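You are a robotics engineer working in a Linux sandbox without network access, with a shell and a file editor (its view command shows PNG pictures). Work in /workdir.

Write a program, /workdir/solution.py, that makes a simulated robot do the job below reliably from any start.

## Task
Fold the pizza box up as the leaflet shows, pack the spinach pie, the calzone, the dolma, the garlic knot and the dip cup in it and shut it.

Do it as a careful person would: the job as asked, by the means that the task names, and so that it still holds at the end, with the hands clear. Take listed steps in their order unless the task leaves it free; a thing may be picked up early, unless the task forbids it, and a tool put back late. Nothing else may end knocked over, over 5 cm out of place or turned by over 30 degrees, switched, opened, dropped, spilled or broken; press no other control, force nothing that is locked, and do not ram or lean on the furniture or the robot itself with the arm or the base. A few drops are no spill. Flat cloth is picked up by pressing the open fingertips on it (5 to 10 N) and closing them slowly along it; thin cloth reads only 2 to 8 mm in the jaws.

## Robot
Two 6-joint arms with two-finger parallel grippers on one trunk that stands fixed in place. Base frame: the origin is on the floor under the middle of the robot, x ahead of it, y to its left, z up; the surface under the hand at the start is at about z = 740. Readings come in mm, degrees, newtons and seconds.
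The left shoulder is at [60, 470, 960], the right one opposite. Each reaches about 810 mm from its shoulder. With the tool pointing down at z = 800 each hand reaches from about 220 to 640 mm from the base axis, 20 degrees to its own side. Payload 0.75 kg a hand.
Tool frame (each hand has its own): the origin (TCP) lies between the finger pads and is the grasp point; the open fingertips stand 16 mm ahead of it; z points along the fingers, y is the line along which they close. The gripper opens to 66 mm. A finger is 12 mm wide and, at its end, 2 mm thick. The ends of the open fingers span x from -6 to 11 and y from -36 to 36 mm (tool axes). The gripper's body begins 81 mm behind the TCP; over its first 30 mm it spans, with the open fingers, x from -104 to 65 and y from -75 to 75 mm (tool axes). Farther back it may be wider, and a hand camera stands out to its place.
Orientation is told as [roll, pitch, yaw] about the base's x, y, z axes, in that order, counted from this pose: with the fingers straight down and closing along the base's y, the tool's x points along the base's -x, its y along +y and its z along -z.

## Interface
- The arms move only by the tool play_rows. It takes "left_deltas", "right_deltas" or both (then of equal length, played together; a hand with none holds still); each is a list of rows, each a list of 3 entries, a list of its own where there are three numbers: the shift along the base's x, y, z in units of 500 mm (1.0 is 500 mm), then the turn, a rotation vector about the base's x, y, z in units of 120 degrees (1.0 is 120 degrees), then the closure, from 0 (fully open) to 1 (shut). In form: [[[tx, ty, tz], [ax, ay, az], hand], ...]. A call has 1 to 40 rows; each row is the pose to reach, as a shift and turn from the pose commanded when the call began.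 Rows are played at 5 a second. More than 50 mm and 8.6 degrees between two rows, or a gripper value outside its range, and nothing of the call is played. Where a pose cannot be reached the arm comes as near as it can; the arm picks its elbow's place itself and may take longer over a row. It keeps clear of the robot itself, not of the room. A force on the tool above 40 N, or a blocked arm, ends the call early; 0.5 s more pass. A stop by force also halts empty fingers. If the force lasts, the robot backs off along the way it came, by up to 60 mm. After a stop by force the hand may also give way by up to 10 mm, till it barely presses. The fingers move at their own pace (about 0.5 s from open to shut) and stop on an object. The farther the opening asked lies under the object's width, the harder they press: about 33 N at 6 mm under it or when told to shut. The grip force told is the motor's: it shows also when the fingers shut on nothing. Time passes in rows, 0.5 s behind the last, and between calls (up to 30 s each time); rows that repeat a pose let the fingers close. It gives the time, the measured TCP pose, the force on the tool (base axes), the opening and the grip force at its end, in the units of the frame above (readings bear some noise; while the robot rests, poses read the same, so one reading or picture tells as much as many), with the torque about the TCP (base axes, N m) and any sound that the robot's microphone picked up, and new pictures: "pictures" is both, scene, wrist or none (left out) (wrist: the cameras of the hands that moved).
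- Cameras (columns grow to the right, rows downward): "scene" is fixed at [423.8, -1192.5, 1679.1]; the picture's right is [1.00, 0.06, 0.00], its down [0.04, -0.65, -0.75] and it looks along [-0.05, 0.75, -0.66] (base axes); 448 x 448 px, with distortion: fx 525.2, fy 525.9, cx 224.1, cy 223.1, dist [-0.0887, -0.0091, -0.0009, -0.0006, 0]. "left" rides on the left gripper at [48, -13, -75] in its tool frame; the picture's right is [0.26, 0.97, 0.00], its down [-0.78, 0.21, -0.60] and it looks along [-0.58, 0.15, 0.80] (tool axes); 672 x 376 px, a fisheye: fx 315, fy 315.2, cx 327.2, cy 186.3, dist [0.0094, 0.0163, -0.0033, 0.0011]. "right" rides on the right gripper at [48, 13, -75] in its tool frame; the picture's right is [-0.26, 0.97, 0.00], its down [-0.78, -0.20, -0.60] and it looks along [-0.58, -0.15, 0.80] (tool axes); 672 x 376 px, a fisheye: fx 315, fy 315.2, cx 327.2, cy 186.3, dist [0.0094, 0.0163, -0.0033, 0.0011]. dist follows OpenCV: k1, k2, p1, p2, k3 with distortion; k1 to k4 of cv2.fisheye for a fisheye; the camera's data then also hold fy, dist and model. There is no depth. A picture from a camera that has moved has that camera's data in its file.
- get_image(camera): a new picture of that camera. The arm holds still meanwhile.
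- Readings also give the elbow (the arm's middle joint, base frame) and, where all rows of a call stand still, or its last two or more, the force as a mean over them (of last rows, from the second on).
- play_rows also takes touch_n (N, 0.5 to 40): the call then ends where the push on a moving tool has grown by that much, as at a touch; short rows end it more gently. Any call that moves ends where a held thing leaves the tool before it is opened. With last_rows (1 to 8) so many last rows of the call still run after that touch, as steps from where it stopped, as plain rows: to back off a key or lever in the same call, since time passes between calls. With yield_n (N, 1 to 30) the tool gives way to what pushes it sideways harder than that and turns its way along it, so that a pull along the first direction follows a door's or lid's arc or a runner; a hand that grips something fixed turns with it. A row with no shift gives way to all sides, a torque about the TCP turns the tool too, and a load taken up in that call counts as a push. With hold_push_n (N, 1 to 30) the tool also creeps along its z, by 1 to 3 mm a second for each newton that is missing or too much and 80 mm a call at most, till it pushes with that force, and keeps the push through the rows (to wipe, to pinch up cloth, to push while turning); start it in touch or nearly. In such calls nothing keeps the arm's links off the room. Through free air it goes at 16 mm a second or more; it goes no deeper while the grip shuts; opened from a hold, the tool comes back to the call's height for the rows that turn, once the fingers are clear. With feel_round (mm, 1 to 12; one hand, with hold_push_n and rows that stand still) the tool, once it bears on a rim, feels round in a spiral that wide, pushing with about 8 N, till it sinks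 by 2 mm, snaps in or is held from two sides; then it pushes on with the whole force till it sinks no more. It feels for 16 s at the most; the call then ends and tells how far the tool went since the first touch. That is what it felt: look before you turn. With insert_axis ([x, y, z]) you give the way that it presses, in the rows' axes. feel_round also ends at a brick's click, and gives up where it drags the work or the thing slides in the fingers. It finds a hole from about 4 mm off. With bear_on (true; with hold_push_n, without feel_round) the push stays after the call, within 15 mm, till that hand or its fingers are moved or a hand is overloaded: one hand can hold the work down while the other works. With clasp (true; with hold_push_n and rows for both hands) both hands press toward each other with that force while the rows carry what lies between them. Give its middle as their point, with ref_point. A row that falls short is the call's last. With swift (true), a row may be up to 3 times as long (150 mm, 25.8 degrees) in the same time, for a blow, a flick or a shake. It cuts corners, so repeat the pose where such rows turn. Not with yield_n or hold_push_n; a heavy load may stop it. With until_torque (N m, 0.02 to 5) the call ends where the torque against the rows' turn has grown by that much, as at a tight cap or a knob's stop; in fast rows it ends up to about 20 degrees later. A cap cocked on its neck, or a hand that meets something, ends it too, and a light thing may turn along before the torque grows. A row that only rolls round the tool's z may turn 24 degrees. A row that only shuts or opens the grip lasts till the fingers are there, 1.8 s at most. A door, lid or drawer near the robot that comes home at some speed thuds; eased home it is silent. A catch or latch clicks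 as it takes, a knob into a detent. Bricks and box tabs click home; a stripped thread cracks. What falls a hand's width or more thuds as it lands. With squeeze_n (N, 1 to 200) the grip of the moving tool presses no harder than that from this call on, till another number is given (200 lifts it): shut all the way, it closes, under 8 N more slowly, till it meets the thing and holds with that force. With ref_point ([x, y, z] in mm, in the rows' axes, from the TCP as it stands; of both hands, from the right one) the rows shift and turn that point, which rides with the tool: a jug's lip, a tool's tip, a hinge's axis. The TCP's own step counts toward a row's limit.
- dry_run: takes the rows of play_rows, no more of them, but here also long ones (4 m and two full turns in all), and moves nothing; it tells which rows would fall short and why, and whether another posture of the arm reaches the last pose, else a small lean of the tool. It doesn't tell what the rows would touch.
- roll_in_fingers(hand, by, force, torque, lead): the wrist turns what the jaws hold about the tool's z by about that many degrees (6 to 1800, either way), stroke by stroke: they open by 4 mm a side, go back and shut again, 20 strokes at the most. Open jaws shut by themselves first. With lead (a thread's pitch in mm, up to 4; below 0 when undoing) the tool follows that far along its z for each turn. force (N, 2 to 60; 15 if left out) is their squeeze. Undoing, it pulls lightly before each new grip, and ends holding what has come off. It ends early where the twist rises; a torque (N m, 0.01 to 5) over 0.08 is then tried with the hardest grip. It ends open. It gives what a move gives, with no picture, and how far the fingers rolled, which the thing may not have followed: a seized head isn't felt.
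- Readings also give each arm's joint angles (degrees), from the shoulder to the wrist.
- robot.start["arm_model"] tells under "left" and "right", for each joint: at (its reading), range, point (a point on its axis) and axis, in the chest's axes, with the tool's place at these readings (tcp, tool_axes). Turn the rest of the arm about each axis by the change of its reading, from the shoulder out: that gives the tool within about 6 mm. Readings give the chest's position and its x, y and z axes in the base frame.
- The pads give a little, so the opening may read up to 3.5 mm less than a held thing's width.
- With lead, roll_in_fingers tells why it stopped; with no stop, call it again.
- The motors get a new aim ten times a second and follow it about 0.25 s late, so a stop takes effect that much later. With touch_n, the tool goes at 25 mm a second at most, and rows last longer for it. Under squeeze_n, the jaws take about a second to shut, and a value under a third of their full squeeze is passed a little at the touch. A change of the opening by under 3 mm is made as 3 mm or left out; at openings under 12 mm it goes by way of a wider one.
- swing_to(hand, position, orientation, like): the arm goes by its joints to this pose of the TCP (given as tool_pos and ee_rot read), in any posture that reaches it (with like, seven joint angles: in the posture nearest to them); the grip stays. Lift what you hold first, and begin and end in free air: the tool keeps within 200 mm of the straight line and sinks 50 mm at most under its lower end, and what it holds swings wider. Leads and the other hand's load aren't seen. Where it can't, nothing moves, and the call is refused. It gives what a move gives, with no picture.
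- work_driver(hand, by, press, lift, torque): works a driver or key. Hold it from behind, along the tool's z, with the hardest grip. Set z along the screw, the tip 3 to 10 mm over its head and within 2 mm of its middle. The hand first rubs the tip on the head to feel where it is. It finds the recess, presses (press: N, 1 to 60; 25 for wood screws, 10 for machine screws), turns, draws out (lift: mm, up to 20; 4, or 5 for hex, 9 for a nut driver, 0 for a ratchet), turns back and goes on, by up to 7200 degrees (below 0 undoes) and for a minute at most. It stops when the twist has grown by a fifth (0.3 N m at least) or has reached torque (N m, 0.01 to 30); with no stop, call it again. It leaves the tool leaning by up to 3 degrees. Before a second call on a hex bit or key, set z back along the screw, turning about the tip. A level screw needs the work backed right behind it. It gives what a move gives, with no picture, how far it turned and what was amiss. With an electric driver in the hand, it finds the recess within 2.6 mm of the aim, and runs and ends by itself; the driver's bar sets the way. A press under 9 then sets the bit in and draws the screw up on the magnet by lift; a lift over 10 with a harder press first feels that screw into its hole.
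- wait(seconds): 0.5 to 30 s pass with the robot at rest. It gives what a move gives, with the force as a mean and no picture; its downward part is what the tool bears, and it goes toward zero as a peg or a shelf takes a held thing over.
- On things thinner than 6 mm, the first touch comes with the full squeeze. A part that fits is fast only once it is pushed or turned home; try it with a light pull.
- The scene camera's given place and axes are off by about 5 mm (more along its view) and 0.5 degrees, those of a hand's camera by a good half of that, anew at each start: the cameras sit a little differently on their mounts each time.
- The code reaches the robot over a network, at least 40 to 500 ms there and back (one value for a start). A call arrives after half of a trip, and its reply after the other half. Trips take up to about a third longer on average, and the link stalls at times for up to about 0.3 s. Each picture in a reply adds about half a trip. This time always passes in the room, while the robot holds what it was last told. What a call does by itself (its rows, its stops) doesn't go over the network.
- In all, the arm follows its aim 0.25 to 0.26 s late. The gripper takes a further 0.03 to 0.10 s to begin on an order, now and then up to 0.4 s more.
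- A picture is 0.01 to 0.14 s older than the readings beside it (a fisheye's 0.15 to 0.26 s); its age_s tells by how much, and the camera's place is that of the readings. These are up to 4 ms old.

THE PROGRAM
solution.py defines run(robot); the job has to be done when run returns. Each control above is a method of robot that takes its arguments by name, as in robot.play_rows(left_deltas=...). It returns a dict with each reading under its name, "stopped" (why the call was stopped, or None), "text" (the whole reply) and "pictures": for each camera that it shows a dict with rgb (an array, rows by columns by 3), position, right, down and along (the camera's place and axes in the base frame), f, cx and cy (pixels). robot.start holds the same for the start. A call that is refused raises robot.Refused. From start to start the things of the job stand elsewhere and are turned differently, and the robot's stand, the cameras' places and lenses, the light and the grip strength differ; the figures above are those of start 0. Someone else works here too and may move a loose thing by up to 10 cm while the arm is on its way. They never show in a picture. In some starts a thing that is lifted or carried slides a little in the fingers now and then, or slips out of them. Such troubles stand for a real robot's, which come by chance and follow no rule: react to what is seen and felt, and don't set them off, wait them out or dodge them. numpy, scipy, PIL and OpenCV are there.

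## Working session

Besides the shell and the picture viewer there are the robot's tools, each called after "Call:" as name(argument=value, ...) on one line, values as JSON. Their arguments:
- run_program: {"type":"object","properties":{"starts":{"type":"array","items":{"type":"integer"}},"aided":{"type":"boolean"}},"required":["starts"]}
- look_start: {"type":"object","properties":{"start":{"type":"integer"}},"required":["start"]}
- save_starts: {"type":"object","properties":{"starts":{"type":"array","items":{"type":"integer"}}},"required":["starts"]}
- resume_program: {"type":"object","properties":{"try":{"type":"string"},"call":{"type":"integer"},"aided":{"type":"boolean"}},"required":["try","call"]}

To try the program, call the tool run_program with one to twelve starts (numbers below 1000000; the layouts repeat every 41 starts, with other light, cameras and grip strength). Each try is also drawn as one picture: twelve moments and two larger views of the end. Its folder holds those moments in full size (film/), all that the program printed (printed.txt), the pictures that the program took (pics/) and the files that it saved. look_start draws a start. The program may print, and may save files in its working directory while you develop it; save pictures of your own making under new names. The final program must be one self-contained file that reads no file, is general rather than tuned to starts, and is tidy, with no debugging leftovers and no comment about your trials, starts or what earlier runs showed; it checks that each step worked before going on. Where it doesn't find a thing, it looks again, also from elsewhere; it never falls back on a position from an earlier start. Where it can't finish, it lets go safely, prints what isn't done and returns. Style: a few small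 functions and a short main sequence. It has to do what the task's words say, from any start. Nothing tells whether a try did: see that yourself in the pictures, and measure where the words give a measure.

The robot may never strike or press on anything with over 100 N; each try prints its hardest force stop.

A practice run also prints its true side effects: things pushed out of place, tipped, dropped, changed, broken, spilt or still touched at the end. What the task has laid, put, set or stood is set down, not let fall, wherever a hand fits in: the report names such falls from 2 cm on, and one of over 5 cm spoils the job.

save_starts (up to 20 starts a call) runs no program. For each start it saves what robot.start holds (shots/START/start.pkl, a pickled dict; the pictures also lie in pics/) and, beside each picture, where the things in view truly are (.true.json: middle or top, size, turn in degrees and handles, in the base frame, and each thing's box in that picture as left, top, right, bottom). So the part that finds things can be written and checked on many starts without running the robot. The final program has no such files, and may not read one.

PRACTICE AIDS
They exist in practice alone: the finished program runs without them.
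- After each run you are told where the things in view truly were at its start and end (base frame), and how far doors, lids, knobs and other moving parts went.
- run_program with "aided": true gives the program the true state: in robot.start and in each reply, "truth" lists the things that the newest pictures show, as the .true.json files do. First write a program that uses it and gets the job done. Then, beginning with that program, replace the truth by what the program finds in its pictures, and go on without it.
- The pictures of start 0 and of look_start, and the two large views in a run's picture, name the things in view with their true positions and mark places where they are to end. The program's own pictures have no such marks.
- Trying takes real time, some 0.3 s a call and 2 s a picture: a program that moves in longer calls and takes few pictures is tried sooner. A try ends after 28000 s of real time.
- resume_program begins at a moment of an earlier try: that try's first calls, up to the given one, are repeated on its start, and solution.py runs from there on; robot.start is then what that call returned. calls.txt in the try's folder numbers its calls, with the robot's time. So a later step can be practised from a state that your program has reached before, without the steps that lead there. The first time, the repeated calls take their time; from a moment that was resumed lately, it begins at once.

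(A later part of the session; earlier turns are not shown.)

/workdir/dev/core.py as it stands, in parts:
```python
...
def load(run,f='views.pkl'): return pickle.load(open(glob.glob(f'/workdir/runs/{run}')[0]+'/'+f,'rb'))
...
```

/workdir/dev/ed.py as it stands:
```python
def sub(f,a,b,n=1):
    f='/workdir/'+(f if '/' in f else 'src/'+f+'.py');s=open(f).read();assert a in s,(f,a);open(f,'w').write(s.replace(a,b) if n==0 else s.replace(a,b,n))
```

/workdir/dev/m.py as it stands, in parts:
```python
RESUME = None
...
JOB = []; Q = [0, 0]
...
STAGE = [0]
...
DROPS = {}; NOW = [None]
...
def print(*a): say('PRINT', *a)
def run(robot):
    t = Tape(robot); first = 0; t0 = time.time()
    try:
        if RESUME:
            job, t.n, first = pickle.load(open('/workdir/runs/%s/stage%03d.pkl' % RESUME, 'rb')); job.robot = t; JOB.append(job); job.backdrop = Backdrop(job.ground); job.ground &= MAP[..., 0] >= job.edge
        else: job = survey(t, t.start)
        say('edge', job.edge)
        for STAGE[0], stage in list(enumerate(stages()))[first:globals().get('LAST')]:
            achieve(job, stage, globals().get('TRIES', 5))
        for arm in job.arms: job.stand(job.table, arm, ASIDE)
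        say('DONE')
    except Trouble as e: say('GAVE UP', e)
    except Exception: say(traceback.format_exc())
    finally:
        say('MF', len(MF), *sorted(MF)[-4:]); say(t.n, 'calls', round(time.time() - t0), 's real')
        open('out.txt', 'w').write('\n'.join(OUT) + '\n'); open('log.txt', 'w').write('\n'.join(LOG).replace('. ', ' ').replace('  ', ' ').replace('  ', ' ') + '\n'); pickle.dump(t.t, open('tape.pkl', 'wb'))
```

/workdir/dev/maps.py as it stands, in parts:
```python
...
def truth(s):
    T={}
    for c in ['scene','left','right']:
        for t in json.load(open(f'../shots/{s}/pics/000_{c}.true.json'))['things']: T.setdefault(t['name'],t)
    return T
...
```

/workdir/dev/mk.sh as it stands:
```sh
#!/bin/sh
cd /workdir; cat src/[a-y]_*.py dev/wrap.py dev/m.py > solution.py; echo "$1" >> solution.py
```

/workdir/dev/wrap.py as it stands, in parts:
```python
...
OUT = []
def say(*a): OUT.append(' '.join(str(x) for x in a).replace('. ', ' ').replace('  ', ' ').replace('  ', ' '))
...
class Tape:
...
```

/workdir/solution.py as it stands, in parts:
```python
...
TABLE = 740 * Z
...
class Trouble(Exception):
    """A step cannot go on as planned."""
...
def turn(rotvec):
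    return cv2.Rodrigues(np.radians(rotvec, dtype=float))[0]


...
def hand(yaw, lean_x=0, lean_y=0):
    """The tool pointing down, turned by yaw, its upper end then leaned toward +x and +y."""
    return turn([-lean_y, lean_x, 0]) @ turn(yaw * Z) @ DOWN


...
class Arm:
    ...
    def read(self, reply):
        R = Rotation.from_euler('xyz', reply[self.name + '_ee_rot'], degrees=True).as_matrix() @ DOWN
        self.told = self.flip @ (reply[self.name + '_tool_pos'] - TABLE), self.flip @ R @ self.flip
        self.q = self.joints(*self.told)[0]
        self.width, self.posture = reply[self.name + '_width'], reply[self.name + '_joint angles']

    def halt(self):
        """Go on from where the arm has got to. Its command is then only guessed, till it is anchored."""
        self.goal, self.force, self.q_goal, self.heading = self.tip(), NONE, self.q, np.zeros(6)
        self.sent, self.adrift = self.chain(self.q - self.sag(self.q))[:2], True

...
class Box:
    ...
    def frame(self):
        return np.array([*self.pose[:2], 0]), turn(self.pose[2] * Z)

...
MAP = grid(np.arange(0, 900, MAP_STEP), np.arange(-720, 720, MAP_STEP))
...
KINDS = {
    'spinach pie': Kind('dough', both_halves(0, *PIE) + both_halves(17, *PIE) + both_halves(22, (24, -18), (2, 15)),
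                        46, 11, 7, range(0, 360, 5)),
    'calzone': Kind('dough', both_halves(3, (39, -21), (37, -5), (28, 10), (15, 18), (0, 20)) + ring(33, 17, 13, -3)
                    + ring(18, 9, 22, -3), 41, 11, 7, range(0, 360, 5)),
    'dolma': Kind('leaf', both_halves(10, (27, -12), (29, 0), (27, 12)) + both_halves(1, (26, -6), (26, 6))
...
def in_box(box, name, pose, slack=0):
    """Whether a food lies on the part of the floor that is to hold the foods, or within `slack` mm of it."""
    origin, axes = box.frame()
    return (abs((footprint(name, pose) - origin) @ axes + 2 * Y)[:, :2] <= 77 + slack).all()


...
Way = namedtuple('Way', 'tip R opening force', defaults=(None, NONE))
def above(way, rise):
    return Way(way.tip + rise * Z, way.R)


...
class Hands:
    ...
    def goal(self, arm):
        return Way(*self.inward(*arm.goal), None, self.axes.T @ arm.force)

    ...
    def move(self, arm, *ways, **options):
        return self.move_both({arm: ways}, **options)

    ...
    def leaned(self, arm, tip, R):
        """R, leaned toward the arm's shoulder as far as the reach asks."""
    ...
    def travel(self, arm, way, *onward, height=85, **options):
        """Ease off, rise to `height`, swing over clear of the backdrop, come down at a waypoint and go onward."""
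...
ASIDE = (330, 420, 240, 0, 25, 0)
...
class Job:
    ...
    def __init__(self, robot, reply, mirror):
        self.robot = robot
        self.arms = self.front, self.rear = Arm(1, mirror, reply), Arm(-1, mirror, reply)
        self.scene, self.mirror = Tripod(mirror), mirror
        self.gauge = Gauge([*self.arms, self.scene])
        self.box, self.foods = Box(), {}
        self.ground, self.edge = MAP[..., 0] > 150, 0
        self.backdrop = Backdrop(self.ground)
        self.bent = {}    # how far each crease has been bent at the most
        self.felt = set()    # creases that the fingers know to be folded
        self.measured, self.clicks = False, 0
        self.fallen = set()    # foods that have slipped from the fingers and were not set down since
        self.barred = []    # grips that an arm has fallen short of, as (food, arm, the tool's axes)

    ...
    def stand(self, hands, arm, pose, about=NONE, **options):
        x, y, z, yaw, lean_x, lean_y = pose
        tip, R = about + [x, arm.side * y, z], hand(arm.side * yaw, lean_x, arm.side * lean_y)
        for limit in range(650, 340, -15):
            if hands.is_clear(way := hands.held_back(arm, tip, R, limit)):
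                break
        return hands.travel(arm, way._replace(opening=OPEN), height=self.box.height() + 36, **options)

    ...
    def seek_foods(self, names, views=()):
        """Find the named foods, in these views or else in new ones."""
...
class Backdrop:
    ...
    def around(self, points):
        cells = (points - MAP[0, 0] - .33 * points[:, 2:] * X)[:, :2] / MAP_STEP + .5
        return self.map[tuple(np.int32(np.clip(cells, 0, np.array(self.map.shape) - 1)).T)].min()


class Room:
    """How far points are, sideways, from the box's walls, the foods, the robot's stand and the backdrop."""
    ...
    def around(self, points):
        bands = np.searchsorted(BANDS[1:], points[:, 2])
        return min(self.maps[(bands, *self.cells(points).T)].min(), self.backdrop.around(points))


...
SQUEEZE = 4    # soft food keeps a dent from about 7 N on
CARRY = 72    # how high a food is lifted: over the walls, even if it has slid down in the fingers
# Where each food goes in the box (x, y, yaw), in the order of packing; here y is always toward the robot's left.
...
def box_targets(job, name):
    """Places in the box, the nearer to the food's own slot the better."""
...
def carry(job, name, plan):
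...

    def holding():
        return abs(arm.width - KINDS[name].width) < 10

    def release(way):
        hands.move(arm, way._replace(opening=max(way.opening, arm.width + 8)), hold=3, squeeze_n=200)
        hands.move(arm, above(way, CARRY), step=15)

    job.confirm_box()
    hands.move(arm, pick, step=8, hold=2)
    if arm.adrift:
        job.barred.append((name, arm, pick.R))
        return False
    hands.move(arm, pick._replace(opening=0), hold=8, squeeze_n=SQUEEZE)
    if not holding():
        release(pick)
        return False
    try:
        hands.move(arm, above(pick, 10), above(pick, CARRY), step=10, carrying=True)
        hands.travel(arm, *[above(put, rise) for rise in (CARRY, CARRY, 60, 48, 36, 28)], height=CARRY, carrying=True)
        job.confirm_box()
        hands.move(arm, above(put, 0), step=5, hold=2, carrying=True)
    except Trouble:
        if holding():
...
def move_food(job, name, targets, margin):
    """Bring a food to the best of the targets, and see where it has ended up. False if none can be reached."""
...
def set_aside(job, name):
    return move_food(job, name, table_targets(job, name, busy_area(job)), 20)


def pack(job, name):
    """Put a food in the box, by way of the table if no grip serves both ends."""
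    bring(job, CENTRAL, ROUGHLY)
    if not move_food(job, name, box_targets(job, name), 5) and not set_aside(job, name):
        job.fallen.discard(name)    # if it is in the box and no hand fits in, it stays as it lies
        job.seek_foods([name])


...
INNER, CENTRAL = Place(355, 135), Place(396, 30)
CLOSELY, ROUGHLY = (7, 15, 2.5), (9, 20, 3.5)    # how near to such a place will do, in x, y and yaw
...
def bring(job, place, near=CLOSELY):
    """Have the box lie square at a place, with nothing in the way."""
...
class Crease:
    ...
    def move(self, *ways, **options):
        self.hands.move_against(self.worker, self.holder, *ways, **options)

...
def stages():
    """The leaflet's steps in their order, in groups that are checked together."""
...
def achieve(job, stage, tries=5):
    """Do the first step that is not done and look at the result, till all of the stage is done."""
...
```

View /workdir/runs/083_start2056/film.png

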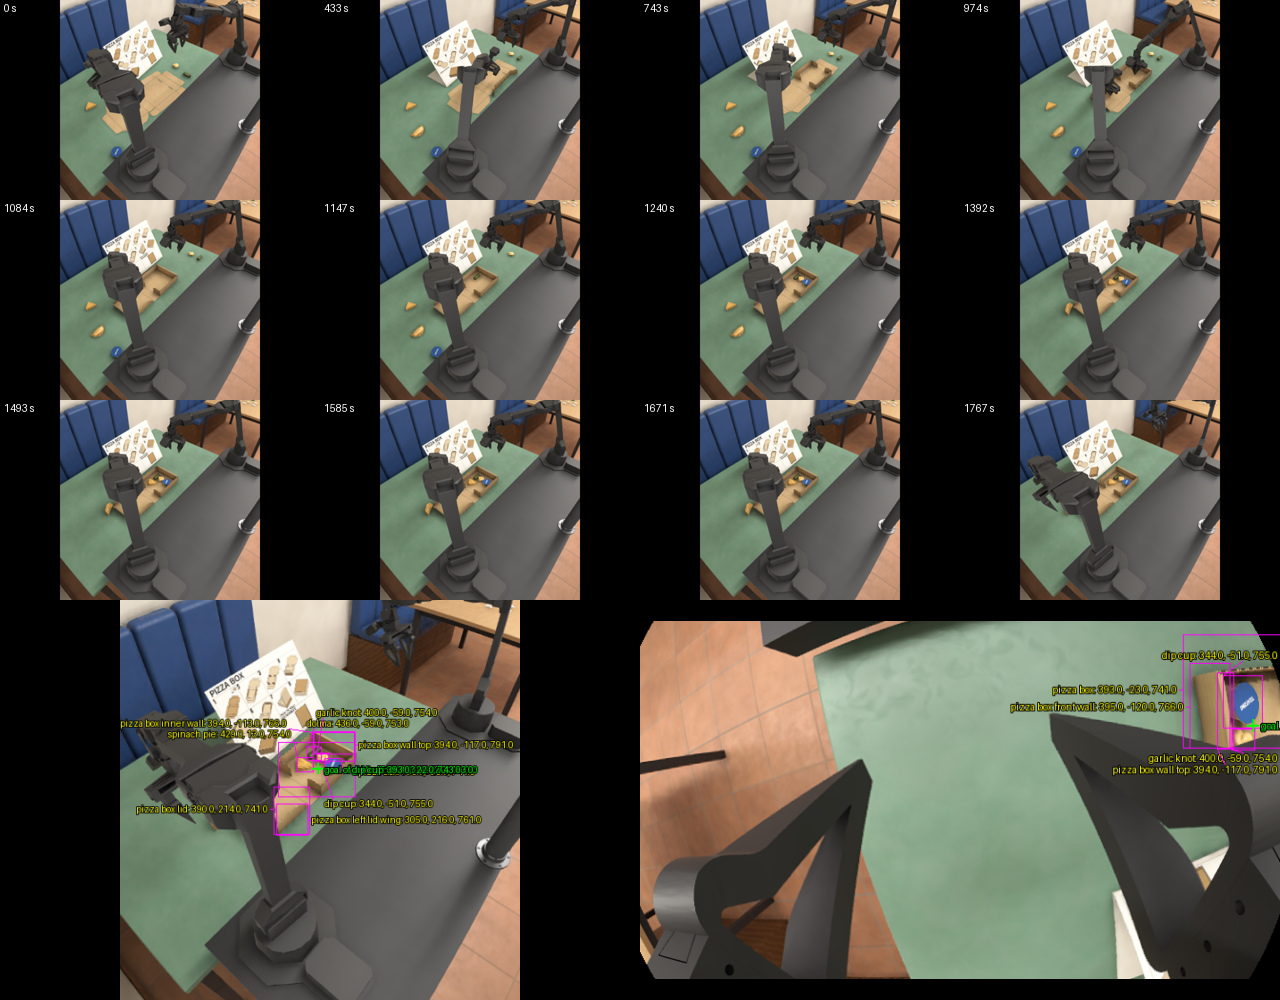

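```bash
cd /workdir; awk '$1>=465' runs/083_start2056/calls.txt | awk '{printf "%s:%s%s ", $1,$2,substr($4,1,1)}'; echo; ls runs/083_start2056/pics/*.png | xargs -n1 basename | sort -n | tail -110 | sed 's/.png//' | tr '\n' ' '
```

```text
465:1313.2p 466:1314.2p 467:1315.1p 468:1315.9s 469:1317.0p 470:1317.8p 471:1318.6s 472:1321.3p 473:1324.2p 474:1330.6p 475:1335.1p 476:1341.3p 477:1345.3p 478:1348.3p 479:1354.7p 480:1359.3p 481:1365.6p 482:1369.6p 483:1369.8g 484:1374.4p 485:1379.7p 486:1382.4p 487:1385.2p 488:1388.3p 489:1391.5p 490:1391.7g 491:1394.7p 492:1396.0p 493:1396.2g 494:1401.5p 495:1410.3p 496:1413.5p 497:1416.2p 498:1422.5p 499:1425.5p 500:1431.8p 501:1436.4p 502:1442.7p 503:1446.7p 504:1449.6p 505:1456.0p 506:1460.6p 507:1466.8p 508:1470.7p 509:1471.0g 510:1475.5p 511:1480.8p 512:1483.5p 513:1486.3p 514:1489.4p 515:1492.6p 516:1492.8g 517:1495.9p 518:1497.2p 519:1497.4g 520:1503.9p 521:1509.1p 522:1512.0p 523:1518.4p 524:1523.0p 525:1529.2p 526:1533.1p 527:1536.1p 528:1542.6p 529:1547.1p 530:1553.3p 531:1557.3p 532:1557.5g 533:1562.1p 534:1567.4p 535:1570.1p 536:1572.8p 537:1576.0p 538:1579.1p 539:1579.3g 540:1583.2p 541:1584.5p 542:1584.7g 543:1590.6p 544:1595.9p 545:1598.8p 546:1605.2p 547:1609.8p 548:1616.0p 549:1620.0p 550:1623.0p 551:1629.3p 552:1633.9p 553:1640.1p 554:1644.1p 555:1644.3g 556:1648.9p 557:1654.2p 558:1656.9p 559:1659.7p 560:1662.8p 561:1666.0p 562:1666.2g 563:1669.3p 564:1670.7p 565:1670.9g 566:1676.8p 567:1682.1p 568:1684.9p 569:1691.3p 570:1695.9p 571:1702.2p 572:1706.2p 573:1709.1p 574:1715.5p 575:1720.2p 576:1726.4p 577:1730.4p 578:1730.6g 579:1735.1p 580:1740.4p 581:1743.1p 582:1745.8p 583:1749.0p 584:1752.2p 585:1752.4g 586:1755.8p 587:1757.1p 588:1757.4g 589:1762.1p 590:1767.4p 
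475_right 476_left 477_scene 479_left 480_left 481_scene 487_scene 491_left 492_right 493_left 494_scene 496_left 497_left 498_scene 510_right 511_right 512_right 513_right 514_right 515_left 516_left 517_left 518_left 519_left 520_scene 523_right 524_right 525_left 526_left 527_scene 528_right 529_left 530_scene 533_left 536_right 537_right 538_right 539_right 540_right 541_left 542_left 543_left 544_left 545_left 547_scene 550_right 551_right 552_left 553_left 554_scene 555_right 556_left 557_scene 560_right 561_right 562_right 563_right 564_right 565_left 566_left 567_left 568_left 569_left 570_scene 573_right 574_right 575_left 576_left 577_scene 578_right 579_left 580_scene 583_right 584_right 585_right 586_right 587_right 588_left 589_left 590_left 591_left 592_left 593_scene 596_right 597_right 598_left 599_left 600_scene 601_right 602_left 603_scene 606_right 607_right 608_right 609_right 610_right 611_left 612_left 613_left 614_left 615_left 616_scene 619_right 620_right 621_left 622_left 623_scene 624_right 625_left 626_scene 
```

```bash
cd /workdir; python3 - <<'E'
import cv2,numpy as np
P=['496_left','497_left','515_left','516_left','517_left','518_left','533_left','529_left','525_left']
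I=[cv2.imread('runs/083_start2056/pics/%s.png'%p) for p in P]
I=[cv2.resize(i,(560,313),interpolation=cv2.INTER_AREA) for i in I]
for i,p in zip(I,P): cv2.putText(i,p,(5,20),0,.6,(0,0,255),2)
cv2.imwrite('dev/v.png',np.vstack([np.hstack(I[k:k+3]) for k in (0,3,6)]))
E
```

```text
(no output)
```

View /workdir/dev/v.png

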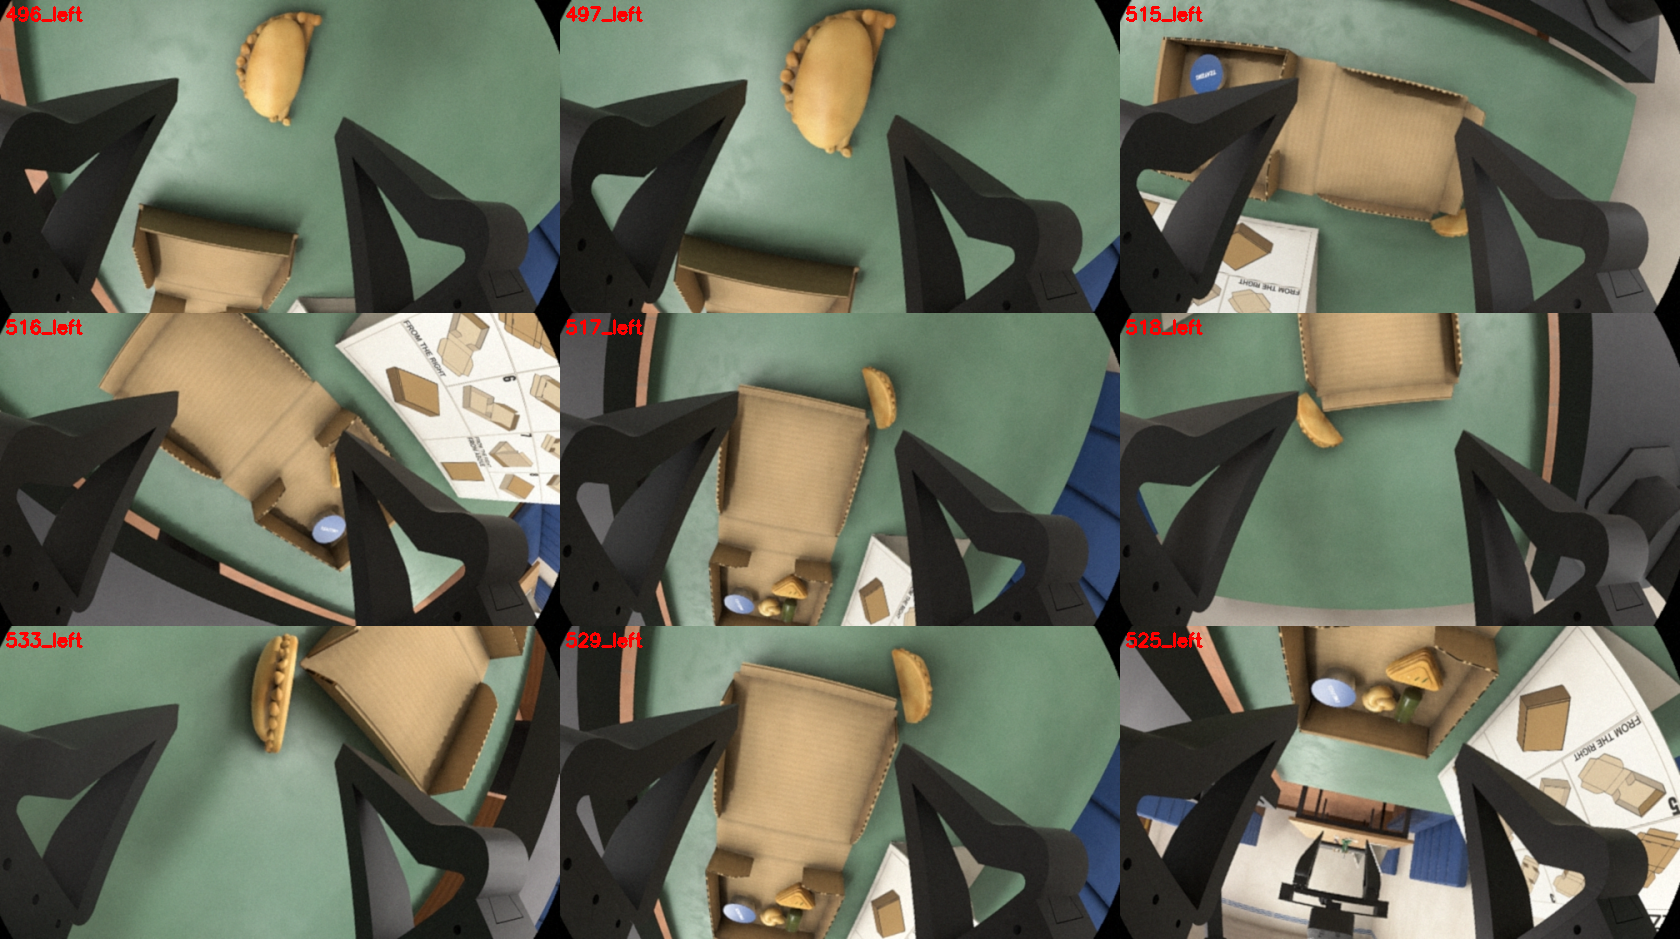

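```bash
cd /workdir; awk '{printf "%s:%s%s ", $1,$2,substr($4,1,1)}' runs/083_start2052/calls.txt | tr ' ' '\n' | sed -n 215,300p | tr '\n' ' '; echo; grep -v "play_rows$\|get_image$" runs/083_start2052/calls.txt | head -30; grep -h "STOP" runs/07[0-4]_*/out.txt runs/069_*/out.txt | grep -v "left the tool" | cut -c1-70
```

```text
215:585.0p 216:585.1g 217:586.5p 218:589.1p 219:589.3g 220:597.1p 221:599.4p 222:601.6p 223:609.7p 224:622.3w 225:625.4p 226:627.3p 227:632.2p 228:641.0p 229:644.1p 230:644.3g 231:651.5p 232:651.6g 233:653.0p 234:655.6p 235:655.8g 236:663.6p 237:665.7p 238:667.9p 239:675.6p 240:688.2w 241:691.1p 242:693.0p 243:697.9p 244:706.7p 245:708.2p 246:708.4g 247:715.6p 248:715.8g 249:717.1p 250:719.8p 251:720.0g 252:722.0p 253:724.0p 254:726.2p 255:733.9p 256:746.5w 257:749.4p 258:751.3p 259:755.8p 260:764.6p 261:766.1p 262:766.4g 263:773.9p 264:774.0g 265:775.4p 266:778.5p 267:778.6g 268:783.8p 269:784.9p 270:786.4p 271:788.5p 272:790.9p 273:792.2p 274:794.0p 275:797.0p 276:801.3p 277:803.8p 278:806.7p 279:809.8p 280:812.0p 281:813.9p 282:815.3p 283:817.4p 284:818.8p 285:821.1p 286:823.4p 287:824.3p 288:826.8p 289:829.2p 290:830.5p 291:831.4s 292:836.5p 293:837.9p 294:838.7s 295:846.7p 296:846.9g 297:851.8p 298:852.0g 299:853.4p 300:856.4p 
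2 1.7 s swing_to
5 7.1 s swing_to
18 61.3 s wait
20 63.0 s swing_to
23 65.9 s swing_to
142 386.4 s wait
194 498.4 s wait
208 553.7 s wait
224 622.3 s wait
240 688.2 s wait
256 746.5 s wait
291 831.4 s swing_to
294 838.7 s swing_to
314 901.8 s wait
336 970.0 s wait
373 1064.3 s wait
500 1405.1 s wait
506 1436.8 s wait
519 1480.0 s wait
172 STOP stopped in row 5 (left hand): the force on the tool passed it
159 STOP stopped in row 5 (right hand): the force on the tool passed i
310 STOP stopped in row 19 (left hand): the force on the tool passed i
70 STOP stopped in row 3 (right hand): the force on the tool passed it
282 STOP stopped in row 19 (left hand): the force on the tool passed i
271 STOP stopped in row 4 (right hand): the force on the tool passed i
129 STOP stopped in row 28 (left hand): the force on the tool passed i
157 STOP stopped in row 6 (left hand): the force on the tool passed it
```

```bash
cd /workdir; cat > dev/hf.py <<'E'
import pickle,glob,sys,re,numpy as np,collections
np.set_printoptions(suppress=True,precision=0,linewidth=200)
R=collections.defaultdict(list)
for run in sys.argv[1:]:
  for d in sorted(glob.glob('/workdir/runs/%s_*'%run)):
    T=pickle.load(open(d+'/tape.pkl','rb')); L=[l for l in open(d+'/out.txt') if ' == ' in l]
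    S=[(int(l.split()[0]),l.split('== ')[1].strip()) for l in L]+[(10**6,'')]
    m=int(d.split('start')[-1])%41 in (2,6,21)
    for (a,w),(b,_) in zip(S,S[1:]):
        for role,side in (('front','right' if m else 'left'),('rear','left' if m else 'right')):
            F=[(np.linalg.norm(r[side+'_wrist_force']),n-a) for n,k,r in T if a<n<=b and side+'_wrist_force' in r]
            if F: R[w,role].append(max(F)[0])
for k,v in R.items():
    if max(v)>24: print(k,len(v),np.percentile(v,[0,25,50,75,90,100]))
E
python3 dev/hf.py 071 074 080
```

```text
('bring the blank within reach', 'front') 30 [12. 17. 18. 20. 22. 24.]
('fold the near side up', 'front') 29 [19. 23. 24. 24. 24. 25.]
('fold the near side up', 'rear') 29 [26. 28. 29. 29. 30. 32.]
('fold the far side up', 'front') 28 [18. 21. 22. 23. 24. 24.]
('fold the far side up', 'rear') 28 [27. 28. 29. 30. 31. 33.]
('fold the near back ear in', 'rear') 28 [20. 22. 23. 24. 25. 27.]
('fold the far back ear in', 'rear') 28 [18. 21. 23. 24. 25. 27.]
('fold the near front ear in', 'rear') 28 [19. 20. 21. 22. 22. 25.]
('fold the far front ear in', 'rear') 28 [20. 21. 22. 23. 23. 25.]
('roll the front wall in', 'front') 28 [18. 21. 22. 24. 25. 29.]
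('roll the front wall in', 'rear') 28 [26. 29. 29. 31. 31. 33.]
('fold the far wing up', 'front') 29 [27. 28. 29. 31. 32. 34.]
('fold the far wing up', 'rear') 29 [20. 24. 25. 25. 26. 27.]
('fold the flap up', 'front') 28 [29. 31. 32. 33. 33. 38.]
('fold the near wing up', 'front') 29 [26. 27. 29. 29. 30. 30.]
('fold the near wing up', 'rear') 29 [18. 21. 22. 23. 24. 24.]
```

```bash
cd /workdir; python3 - <<'E'
import pickle,glob
for d in sorted(glob.glob('runs/07[014]_*')+glob.glob('runs/080_*')):
    T=pickle.load(open(d+'/tape.pkl','rb'))
    for (n0,_,p),(n,k,r) in zip(T,T[1:]):
        s=r.get('stopped') or ''
        if 'left the tool' in s:
            h='left' if '(left' in s else 'right'
            if p.get(h+'_width',0)>12: print(d[5:],n,s[:18],p[h+'_width'],r[h+'_width'],[round(x) for x in r[h+'_tool_pos']],r.get('heard'))
E
grep -n "== pack\|== roll\|== fold the far wing" runs/080_start6/out.txt runs/080_start1/out.txt
```

```text
071_start20 493 stopped in row 6 ( 40.1 21.1 [421, 428, 821] None
071_start23 269 stopped in row 2 ( 27.7 21.2 [356, 224, 761] None
071_start26 470 stopped in row 6 ( 40.1 19.9 [496, 470, 821] None
071_start27 495 stopped in row 6 ( 39.9 21.3 [500, 468, 822] None
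074_start39 495 stopped in row 6 ( 40.2 22.2 [403, 466, 815] None
080_start2 442 stopped in row 8 ( 23.8 0.0 [400, -451, 835] None
080_start2 527 stopped in row 1 ( 41.6 15.4 [417, 371, 839] None
runs/080_start6/out.txt:40:264 == roll the front wall in
runs/080_start6/out.txt:42:295 == fold the far wing up
runs/080_start6/out.txt:49:376 == pack the dolma
runs/080_start6/out.txt:57:422 == pack the dip cup
runs/080_start6/out.txt:63:439 == pack the garlic knot
runs/080_start6/out.txt:69:455 == pack the spinach pie
runs/080_start6/out.txt:75:472 == pack the calzone
runs/080_start1/out.txt:34:248 == roll the front wall in
runs/080_start1/out.txt:36:279 == fold the far wing up
runs/080_start1/out.txt:43:360 == pack the dolma
runs/080_start1/out.txt:51:407 == pack the dip cup
runs/080_start1/out.txt:57:423 == pack the garlic knot
runs/080_start1/out.txt:63:439 == pack the spinach pie
runs/080_start1/out.txt:69:455 == pack the calzone
```

```bash
cd /workdir/dev; python3 - <<'E'
from ed import sub
sub('i_food', """    def holding():
        return abs(arm.width - KINDS[name].width) < 10

""", """    def holding():
        return THINNEST < gripped < KINDS[name].width + 10 and arm.width > gripped - 9

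""")
sub('i_food', """    hands.move(arm, pick._replace(opening=0), hold=8, squeeze_n=SQUEEZE)
""", """    hands.move(arm, pick._replace(opening=0), hold=8, squeeze_n=SQUEEZE)
    gripped = arm.width
""")
sub('i_food', """CARRY = 72 """, """THINNEST = 13    # what the jaws read at the least on a food, should that stand on edge
CARRY = 72 """)
sub('i_food', """def pack(job, name):
    \"\"\"Put a food in the box, by way of the table if no grip serves both ends.\"\"\"
    bring(job, CENTRAL, ROUGHLY)
    if not move_food(job, name, box_targets(job, name), 5) and not set_aside(job, name):
        job.fallen.discard(name)    # if it is in the box and no hand fits in, it stays as it lies
        job.seek_foods([name])
""", """def draw_out(job, name):
    \"\"\"Draw a food that lies too close to something into the open, with the shut fingertips resting lightly on it.\"\"\"
    hands, room, spot = job.table, Room(job, name), np.r_[job.foods[name][:2], 0]
    path = max((np.linspace(spot, spot + 40 * turn(angle * Z)[0], 9) for angle in range(0, 360, 20)),
               key=lambda path: sum(room.around(point[None]) for point in path))
    arm, other = job.arms if spot[1] > 0 else job.arms[::-1]
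    R = hands.leaned(arm, spot + 55 * Z, hand(-90 * arm.side))
    job.stand(hands, other, ASIDE)
    hands.travel(arm, Way(spot + 55 * Z, R, 0))
    hands.move(arm, *[Way(point + 55 * Z, R) for point in [spot] * 15 + [*path]], hold=2, hold_push_n=1)
    arm.halt()
    hands.move(arm, above(hands.goal(arm), 50))


def pack(job, name):
    \"\"\"Put a food in the box, by way of the table if no grip serves both ends.\"\"\"
    bring(job, CENTRAL, ROUGHLY)
    if move_food(job, name, box_targets(job, name), 5) or set_aside(job, name):
        return
    if name in job.drawn and in_box(job.box, name, job.foods[name], 4):
        job.fallen.discard(name)    # no hand fits in, so it stays as it lies
    else:
        job.drawn.add(name)
        draw_out(job, name)
        job.seek_foods([name])
""")
sub('g_job', """        self.barred = []""", """        self.drawn = set()    # foods that have been drawn aside to make room for a grip
        self.barred = []""")
sub('dev/wrap.py', "job.ground &= MAP[..., 0] >= job.edge", "job.drawn = set()") if 0 else None
sub('dev/m.py', "job.ground &= MAP[..., 0] >= job.edge", "job.drawn = set()")
E
cat > torture.py <<'E'
def where(job, name):
    t = job.robot; T = t.truth.get(name)
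    return T and ((np.array(T['centre']) * [1, job.mirror, 1] - TABLE - job.box.frame()[0]).round(), T['tilt'])
_do = draw_out
def draw_out(job, name):
    a = where(job, name); _do(job, name); t = job.robot; say(t.n, 'DRAW', a, '->', where(job, name), [(r[k + '_tool_pos'][2] - 756, r[k + '_wrist_force']) for n, _, r in t.t[-2:-1] for k in ('left', 'right') if r[k + '_tool_pos'][2] < 850])
def run(robot):
    t = Tape(robot); t0 = time.time()
    try:
        job, t.n, STAGE[0] = pickle.load(open('/workdir/runs/%s/stage%03d.pkl' % RESUME, 'rb')); job.robot = t; JOB.append(job); job.drawn = set()
        for k, (name, spot) in enumerate(CASES):
            job.drawn = set(); DROPS[name] = [spot]; say('#### case', k, name, spot)
            achieve(job, [s for s in stages()[5] if s.what.endswith(name)], 6)
            say('#### packed', where(job, name))
            if k + 1 < len(CASES) and not set_aside(job, name): raise Trouble('cannot take out')
        for stage in stages()[5:globals().get('LAST', 5)]: achieve(job, stage)
    except Trouble as e: say('GAVE UP', e)
    except Exception: say(traceback.format_exc())
    finally:
        say(t.n, 'calls', round(time.time() - t0), 's real'); open('out.txt', 'w').write('\n'.join(OUT) + '\n'); pickle.dump(t.t, open('tape.pkl', 'wb'))
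E
cd /workdir; sh dev/mk.sh "RESUME=('080_start6',472); CASES=[('calzone',s) for s in [(85,-345),(100,-250),(70,-250),(0,-345),(0,-325),(-80,-250),(105,0),(60,-120),(0,112),(80,-330)]]"; cat dev/torture.py >> solution.py
```

```text
(no output)
```

Call:
resume_program(try="080_start6", call=472, aided=true)

```text
start 6: the program ran to its end; ended at 1911 s after 221 calls; force stops 0; side effects: none; picture: runs/084_start6/film.png
truly, at the start (base frame, mm): pizza box middle [360.0, 45.0, 741.0], turned -5.0 degrees; spinach pie middle [592.0, 396.0, 751.0], turned -105.0 degrees; pizza box inside top [360.0, 47.0, 743.0], turned -5.0 degrees; calzone middle [573.0, 222.0, 751.0], turned -27.0 degrees; dolma middle [286.0, -213.0, 750.0], turned 4.0 degrees; garlic knot middle [409.0, -245.0, 751.0], turned 5.0 degrees; dip cup middle [233.0, 489.0, 752.0], turned 110.0 degrees; pizza box right lid wing middle [486.0, 276.0, 741.0], turned to 0.0 degrees (shut 90.0, open 0.0); pizza box lid flap middle [388.0, 393.0, 741.0], turned to 0.0 degrees (shut 90.0, open 0.0); pizza box lid middle [379.0, 282.0, 741.0], turned to 0.0 degrees (shut 90.0, open 0.0); pizza box front wall middle [350.0, -76.0, 741.0], turned to -0.0 degrees (shut 90.0, open 0.0); pizza box wall top middle [348.0, -103.0, 741.0], turned to -0.0 degrees (shut 90.0, open 0.0); pizza box inner wall middle [346.0, -131.0, 741.0], turned to 0.0 degrees (shut 90.0, open 0.0); pizza box right back ear middle [486.0, 156.0, 741.0], turned to 0.0 degrees (shut 90.0, open 0.0); pizza box left front ear middle [235.0, -67.0, 741.0], turned to -0.0 degrees (shut 90.0, open 0.0); pizza box right front ear middle [466.0, -86.0, 741.0], turned to -0.0 degrees (shut 90.0, open 0.0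)
truly, at the end (base frame, mm): pizza box middle [392.0, -22.0, 741.0], turned 1.0 degrees; spinach pie middle [432.0, 15.0, 754.0], turned 0.0 degrees; pizza box inside top [392.0, -21.0, 743.0], turned 1.0 degrees; calzone middle [351.0, 12.0, 754.0], turned 1.0 degrees; dolma middle [436.0, -60.0, 753.0], turned 91.0 degrees; garlic knot middle [401.0, -58.0, 754.0], turned -25.0 degrees; dip cup middle [345.0, -52.0, 755.0], turned -69.0 degrees; pizza box left back ear middle [326.0, 67.0, 766.0], turned to 94.0 degrees (shut 90.0, open 0.0); pizza box right back ear middle [454.0, 71.0, 766.0], turned to 92.8 degrees (shut 90.0, open 0.0); pizza box left side middle [301.0, -24.0, 766.0], turned to 89.9 degrees (shut 90.0, open 0.0); pizza box right side middle [484.0, -20.0, 766.0], turned to 90.0 degrees (shut 90.0, open 0.0); pizza box back wall middle [390.0, 99.0, 742.0], turned to 0.0 degrees (shut 90.0, open 0.0); pizza box wall top middle [394.0, -116.0, 791.0], turned to 89.9 degrees (shut 90.0, open 0.0); pizza box inner wall middle [394.0, -112.0, 766.0], turned to 89.2 degrees (shut 90.0, open 0.0); pizza box front wall middle [395.0, -119.0, 766.0], turned to 89.4 degrees (shut 90.0, open 0.0); pizza box right front ear middle [457.0, -114.0, 766.0], turned to 89.6 degrees (shut 90.0, open 0.0)
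truly, parts that move: pizza box right lid wing turns from 90 (shut) to 0 (open) degrees: 0 at the start, 0 to 166.7 on the way, 97.9 at the end; pizza box lid flap turns from 90 (shut) to 0 (open) degrees: 0 at the start, 0 to 119.7 on the way, 66.4 at the end; pizza box lid turns from 90 (shut) to 0 (open) degrees: 0 at the start, -0.2 to 2.8 on the way, -0.1 at the end; pizza box front wall turns from 90 (shut) to 0 (open) degrees: -0 at the start, -0 to 90.6 on the way, 89.4 at the end; pizza box wall top turns from 90 (shut) to 0 (open) degrees: -0 at the start, -0 to 97.8 on the way, 89.9 at the end; pizza box inner wall turns from 90 (shut) to 0 (open) degrees: 0 at the start, 0 to 110.2 on the way, 89.2 at the end; pizza box right back ear turns from 90 (shut) to 0 (open) degrees: 0 at the start, -73.4 to 156.3 on the way, 92.8 at the end; pizza box left front ear turns from 90 (shut) to 0 (open) degrees: -0 at the start, -63.8 to 147.2 on the way, 89.6 at the end
```

```bash
cd /workdir; grep -v " fit \|anchor\| == " runs/084_start6/out.txt | cut -c1-150
```

```text
#### case 0 calzone (85, -345)
474 see calzo [ 404 -475 90.] 0.89 d=5 [7 6.] 
475 see calzo [ 405 -475 90.] 0.88 d=1 [8 6.] 
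482 DROPPED calzone (array([ 90., -368., 11.]), 0, 175.0)
483 CARRYFAIL calzo l cost 10 [359 -9 -1.] w 49.1
503 seek ('calz', 490, -336, 5)
508 see calzo [ 488 -335 5.] 0.85 d=2 [4 6.] 
509 see calzo [ 490 -336 5.] 0.84 d=2 [6 5.] 
518 carry calzo l cost 56 [ 400 -400 0.] w 49.3
519 see calzo [ 399 -400 0.] 0.85 d=1 [5 4.] 
521 see calzo [ 401 -401 0.] 0.78 d=2 [7 4.] 
522 see calzo [ 402 -402 0.] 0.88 d=1 [8 4.] 
531 carry calzo l cost 9 [359 -9 -1.] w 49.3
532 see calzo [361 -11 355.] 0.83 d=2 [5 4.] 
#### packed (array([-39., -42., 14.]), 0)
537 see calzo [361 -11 355.] 0.80 d=0 [5 4.] 
538 see calzo [362 -11 355.] 0.83 d=2 [6 4.] 
547 carry calzo l cost 71 [ 400 -400 0.] w 49.1
548 see calzo [ 398 -400 5.] 0.85 d=2 [7 4.] 
#### case 1 calzone (100, -250)
550 see calzo [ 398 -400 5.] 0.79 d=0 [7 4.] 
551 see calzo [ 401 -400 0.] 0.87 d=3 [10 4.] 
558 DROPPED calzone (array([ 118., -208., 11.]), 180, -129.0)
559 CARRYFAIL calzo l cost 9 [359 -9 -1.] w 49.1
579 seek ('calz', 516, -172, 125)
584 see calzo [ 516 -175 130.] 0.67 d=3 [2 6.] 180
585 see calzo [ 518 -178 130.] 0.65 d=4 [5 3.] 180
595 carry calzo l cost 91 [ 400 -400 0.] w 49.1
596 see calzo [ 400 -402 0.] 0.86 d=2 [6 3.] 180
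598 see calzo [ 408 -402 355.] 0.76 d=8 [14 3.] 180
599 see calzo [ 411 -404 355.] 0.86 d=3 [17 1.] 180
608 carry calzo l cost 8 [365 -9 -1.] w 48.8
609 see calzo [364 -10 0.] 0.70 d=1 [8 2.] 180
#### packed (array([-38., -39., 14.]), 180)
614 see calzo [366 -10 0.] 0.64 d=2 [10 2.] 180
615 see calzo [365 -11 0.] 0.74 d=1 [9 1.] 180
624 carry calzo l cost 64 [ 400 -400 0.] w 49.1
625 see calzo [ 394 -402 0.] 0.69 d=6 [10 3.] 180
#### case 2 calzone (70, -250)
627 see calzo [ 397 -403 0.] 0.75 d=3 [13 2.] 180
628 see calzo [ 400 -403 0.] 0.85 d=4 [16 2.] 180
635 DROPPED calzone (array([ 18., -234., 14.]), 180, -21.0)
636 CARRYFAIL calzo l cost 9 [359 -9 -1.] w 49.1
656 seek ('calz', 414, -200, 25)
661 see calzo [ 426 -200 20.] 0.82 d=12 [14 7.] 180
662 see calzo [ 429 -200 20.] 0.82 d=4 [17 6.] 180
671 carry calzo l cost 30 [ 400 -400 0.] w 49.5
672 see calzo [ 396 -402 0.] 0.64 d=5 [12 2.] 180
674 see calzo [ 396 -402 0.] 0.78 d=0 [12 2.] 180
675 see calzo [ 399 -402 0.] 0.84 d=4 [16 2.] 180
684 carry calzo l cost 9 [359 -9 -1.] w 49.1
685 see calzo [359 -10 0.] 0.72 d=1 [8 2.] 180
#### packed (array([-43., -39., 14.]), 180)
690 see calzo [357 -10 0.] 0.65 d=2 [6 2.] 180
691 see calzo [364 -11 0.] 0.75 d=7 [13 1.] 180
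693 see calzo [344 -2 345.] 0.56 d=22 [-7 10.] 180
GAVE UP cannot take out
693 calls 257 s real
```

```bash
cd /workdir; python3 - <<'E'
s=open('dev/torture.py').read()
a=s.index("        for k, (name, spot) in enumerate(CASES):"); b=s.index("        for stage in stages()[5:")
s=s[:a]+"""        lost = set()
        for k, (name, spot) in enumerate(CASES):
            if name in lost: continue
            job.drawn = set(); DROPS[name] = [spot]; say('#### case', k, name, spot)
            try:
                achieve(job, [s for s in stages()[5] if s.what.endswith(name)], 5)
                say('#### packed', where(job, name))
                if not set_aside(job, name): raise Trouble('cannot take out')
            except Trouble as e:
                say('#### LOST', e, where(job, name)); lost.add(name); job.fallen.discard(name)
"""+s[b:]
open('dev/torture.py','w').write(s)
E
cat > dev/ts.sh <<'E'
#!/bin/sh
grep -E "####|DROPPED|DRAW|GAVE|PRINT|STOP|Error|File|CARRYFAIL|calls" /workdir/runs/$1_*/out.txt | sed 's/array//g' | awk '/CARRYFAIL/ && last ~ /DROPPED/ {last=$0; next} {last=$0; if ($0 ~ /case/) printf "\n"; printf "%s | ", substr($0,1,150)}' | sed 's/#### //g'
E
sh dev/mk.sh "RESUME=('080_start6',376); CASES=[(n,s) for s in [(88,-290),(10,-338),(-84,-240),(97,10),(-60,-97),(0,99),(78,-325)] for n in ('calzone','spinach pie','dolma','garlic knot')]"; cat dev/torture.py >> solution.py
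```

```text
(no output)
```

Call:
resume_program(try="080_start6", call=376, aided=true)

```text
start 6: the program ran to its end; ended at 3109 s after 682 calls; force stops 0; side effects: side calzone was dropped, not set down; spinach pie was let fall 4 cm into its place; calzone was let fall 6 cm into its place; picture: runs/085_start6/film.png
truly, at the start (base frame, mm): pizza box middle [360.0, 45.0, 741.0], turned -5.0 degrees; spinach pie middle [592.0, 396.0, 751.0], turned -105.0 degrees; pizza box inside top [360.0, 47.0, 743.0], turned -5.0 degrees; calzone middle [573.0, 222.0, 751.0], turned -27.0 degrees; dolma middle [286.0, -213.0, 750.0], turned 4.0 degrees; garlic knot middle [409.0, -245.0, 751.0], turned 5.0 degrees; dip cup middle [233.0, 489.0, 752.0], turned 110.0 degrees; pizza box right lid wing middle [486.0, 276.0, 741.0], turned to 0.0 degrees (shut 90.0, open 0.0); pizza box lid flap middle [388.0, 393.0, 741.0], turned to 0.0 degrees (shut 90.0, open 0.0); pizza box lid middle [379.0, 282.0, 741.0], turned to 0.0 degrees (shut 90.0, open 0.0); pizza box front wall middle [350.0, -76.0, 741.0], turned to -0.0 degrees (shut 90.0, open 0.0); pizza box wall top middle [348.0, -103.0, 741.0], turned to -0.0 degrees (shut 90.0, open 0.0); pizza box inner wall middle [346.0, -131.0, 741.0], turned to 0.0 degrees (shut 90.0, open 0.0); pizza box right back ear middle [486.0, 156.0, 741.0], turned to 0.0 degrees (shut 90.0, open 0.0); pizza box left front ear middle [235.0, -67.0, 741.0], turned to -0.0 degrees (shut 90.0, open 0.0); pizza box right front ear middle [466.0, -86.0, 741.0], turned to -0.0 degrees (shut 90.0, open 0.0)
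truly, at the end (base frame, mm): pizza box middle [396.0, -17.0, 741.0], turned 1.0 degrees; spinach pie middle [334.0, -230.0, 762.0], turned -37.0 degrees; pizza box inside top [396.0, -15.0, 743.0], turned 1.0 degrees; calzone middle [394.0, 288.0, 754.0], turned 3.0 degrees; dolma middle [480.0, -445.0, 750.0], turned 91.0 degrees; garlic knot middle [400.0, -446.0, 751.0], turned 125.0 degrees; dip cup middle [233.0, 489.0, 752.0], turned 110.0 degrees; pizza box wall top middle [398.0, -110.0, 791.0], turned to 89.9 degrees (shut 90.0, open 0.0); pizza box left front ear middle [336.0, -111.0, 766.0], turned to 89.6 degrees (shut 90.0, open 0.0); pizza box front wall middle [398.0, -113.0, 766.0], turned to 89.4 degrees (shut 90.0, open 0.0); pizza box inner wall middle [398.0, -106.0, 766.0], turned to 89.3 degrees (shut 90.0, open 0.0); pizza box left side middle [305.0, -19.0, 766.0], turned to 89.9 degrees (shut 90.0, open 0.0); pizza box lid flap middle [388.0, 322.0, 759.0], turned to 60.6 degrees (shut 90.0, open 0.0); pizza box right side middle [488.0, -15.0, 766.0], turned to 90.0 degrees (shut 90.0, open 0.0); pizza box left lid wing middle [306.0, 222.0, 761.0], turned to 98.0 degrees (shut 90.0, open 0.0); pizza box left back ear middle [330.0, 73.0, 766.0], turned to 94.0 degrees (shut 90.0, open 0.0)
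truly, parts that move: pizza box right lid wing turns from 90 (shut) to 0 (open) degrees: 0 at the start, 0 to 166.7 on the way, 99.9 at the end; pizza box lid flap turns from 90 (shut) to 0 (open) degrees: 0 at the start, 0 to 119.7 on the way, 60.6 at the end; pizza box lid turns from 90 (shut) to 0 (open) degrees: 0 at the start, -0.2 to 2.8 on the way, -0 at the end; pizza box front wall turns from 90 (shut) to 0 (open) degrees: -0 at the start, -0 to 90.6 on the way, 89.4 at the end; pizza box wall top turns from 90 (shut) to 0 (open) degrees: -0 at the start, -0 to 97.8 on the way, 89.9 at the end; pizza box inner wall turns from 90 (shut) to 0 (open) degrees: 0 at the start, 0 to 110.2 on the way, 89.3 at the end; pizza box right back ear turns from 90 (shut) to 0 (open) degrees: 0 at the start, -73.4 to 156.3 on the way, 92.8 at the end; pizza box left front ear turns from 90 (shut) to 0 (open) degrees: -0 at the start, -63.8 to 147.2 on the way, 89.6 at the end
```

```bash
cd /workdir; sh dev/ts.sh 085
```

```text
case 0 calzone (88, -290) | 416 DROPPED calzone (([ 138., -243., 11.]), 180, -139.0) | packed (([-45., -40., 14.]), 180) | 
case 1 spinach pie (88, -290) | 493 DROPPED spinach pie (([ 113., -320., 17.]), 90, -92.0) | PRINT pack the spinach pie: the spinach pie is not where it was seen | PRINT pack the spinach pie: the spinach pie is not where it was seen | 585 DRAW (([ 114., -319., 17.]), 90) -> (([ 149., -317., 11.]), 174) [(51.10000000000002, [-5.6, 2.5, 1.9])] | packed (([ 42., -38., 14.]), 174) | 
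case 2 dolma (88, -290) | PRINT pack the dolma: the right arm does not reach [378 -81 80.] | packed (([42., 33., 13.]), 0) | 
case 3 garlic knot (88, -290) | PRINT pack the garlic knot: the right arm does not reach [358 -89 80.] | packed (([ 8., 33., 14.]), 0) | 
case 4 calzone (10, -338) | 757 DROPPED calzone (([ -4., -309., 14.]), 180, 3.0) | 785 DRAW (([ -4., -308., 14.]), 180) -> (([ -4., -308., 14.]), 180) [(42.5, [-3.4, 3.6, 0.8])] | 814 DRAW (([ -4., -308., 14.]), 180) -> (([ -4., -308., 14.]), 180) [(44.200000000000045, [-2.7, 2.5, 2.7])] | 843 DRAW (([ -4., -309., 14.]), 180) -> (([ -4., -309., 14.]), 180) [(44.299999999999955, [-3.3, 2.4, 1.4])] | 872 DRAW (([ -4., -309., 14.]), 180) -> (([ -4., -309., 14.]), 180) [(43.0, [-4.2, 2.1, 2.3])] | LOST could not pack the calzone in 5 tries (([ -4., -309., 14.]), 180) | 
case 5 spinach pie (10, -338) | PRINT pack the spinach pie: the right arm does not reach [ 330 -126 80.] | packed (([-39., 52., 14.]), 174) | 
case 6 dolma (10, -338) | PRINT pack the dolma: the right arm does not reach [ 314 -110 80.] | packed (([42., 33., 13.]), 0) | 
case 7 garlic knot (10, -338) | PRINT pack the garlic knot: the right arm does not reach [ 313 -112 80.] | packed (([ 8., 31., 14.]), 0) | 
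case 9 spinach pie (-84, -240) | PRINT pack the spinach pie: the right arm does not reach [ 311 -218 80.] | 1054 STOP stopped in row 8 (right hand): the arm was blocked; the commanded pose is now the measured one | LOST the right arm does not reach [353 238 121.] None | 
case 10 dolma (-84, -240) | PRINT pack the dolma: the right arm does not reach [353 238 121.] | LOST the right arm does not reach [353 238 121.] None | 
case 11 garlic knot (-84, -240) | PRINT pack the garlic knot: the right arm does not reach [353 238 121.] | LOST the right arm does not reach [353 238 121.] None | 1058 calls 1075 s real | 
```

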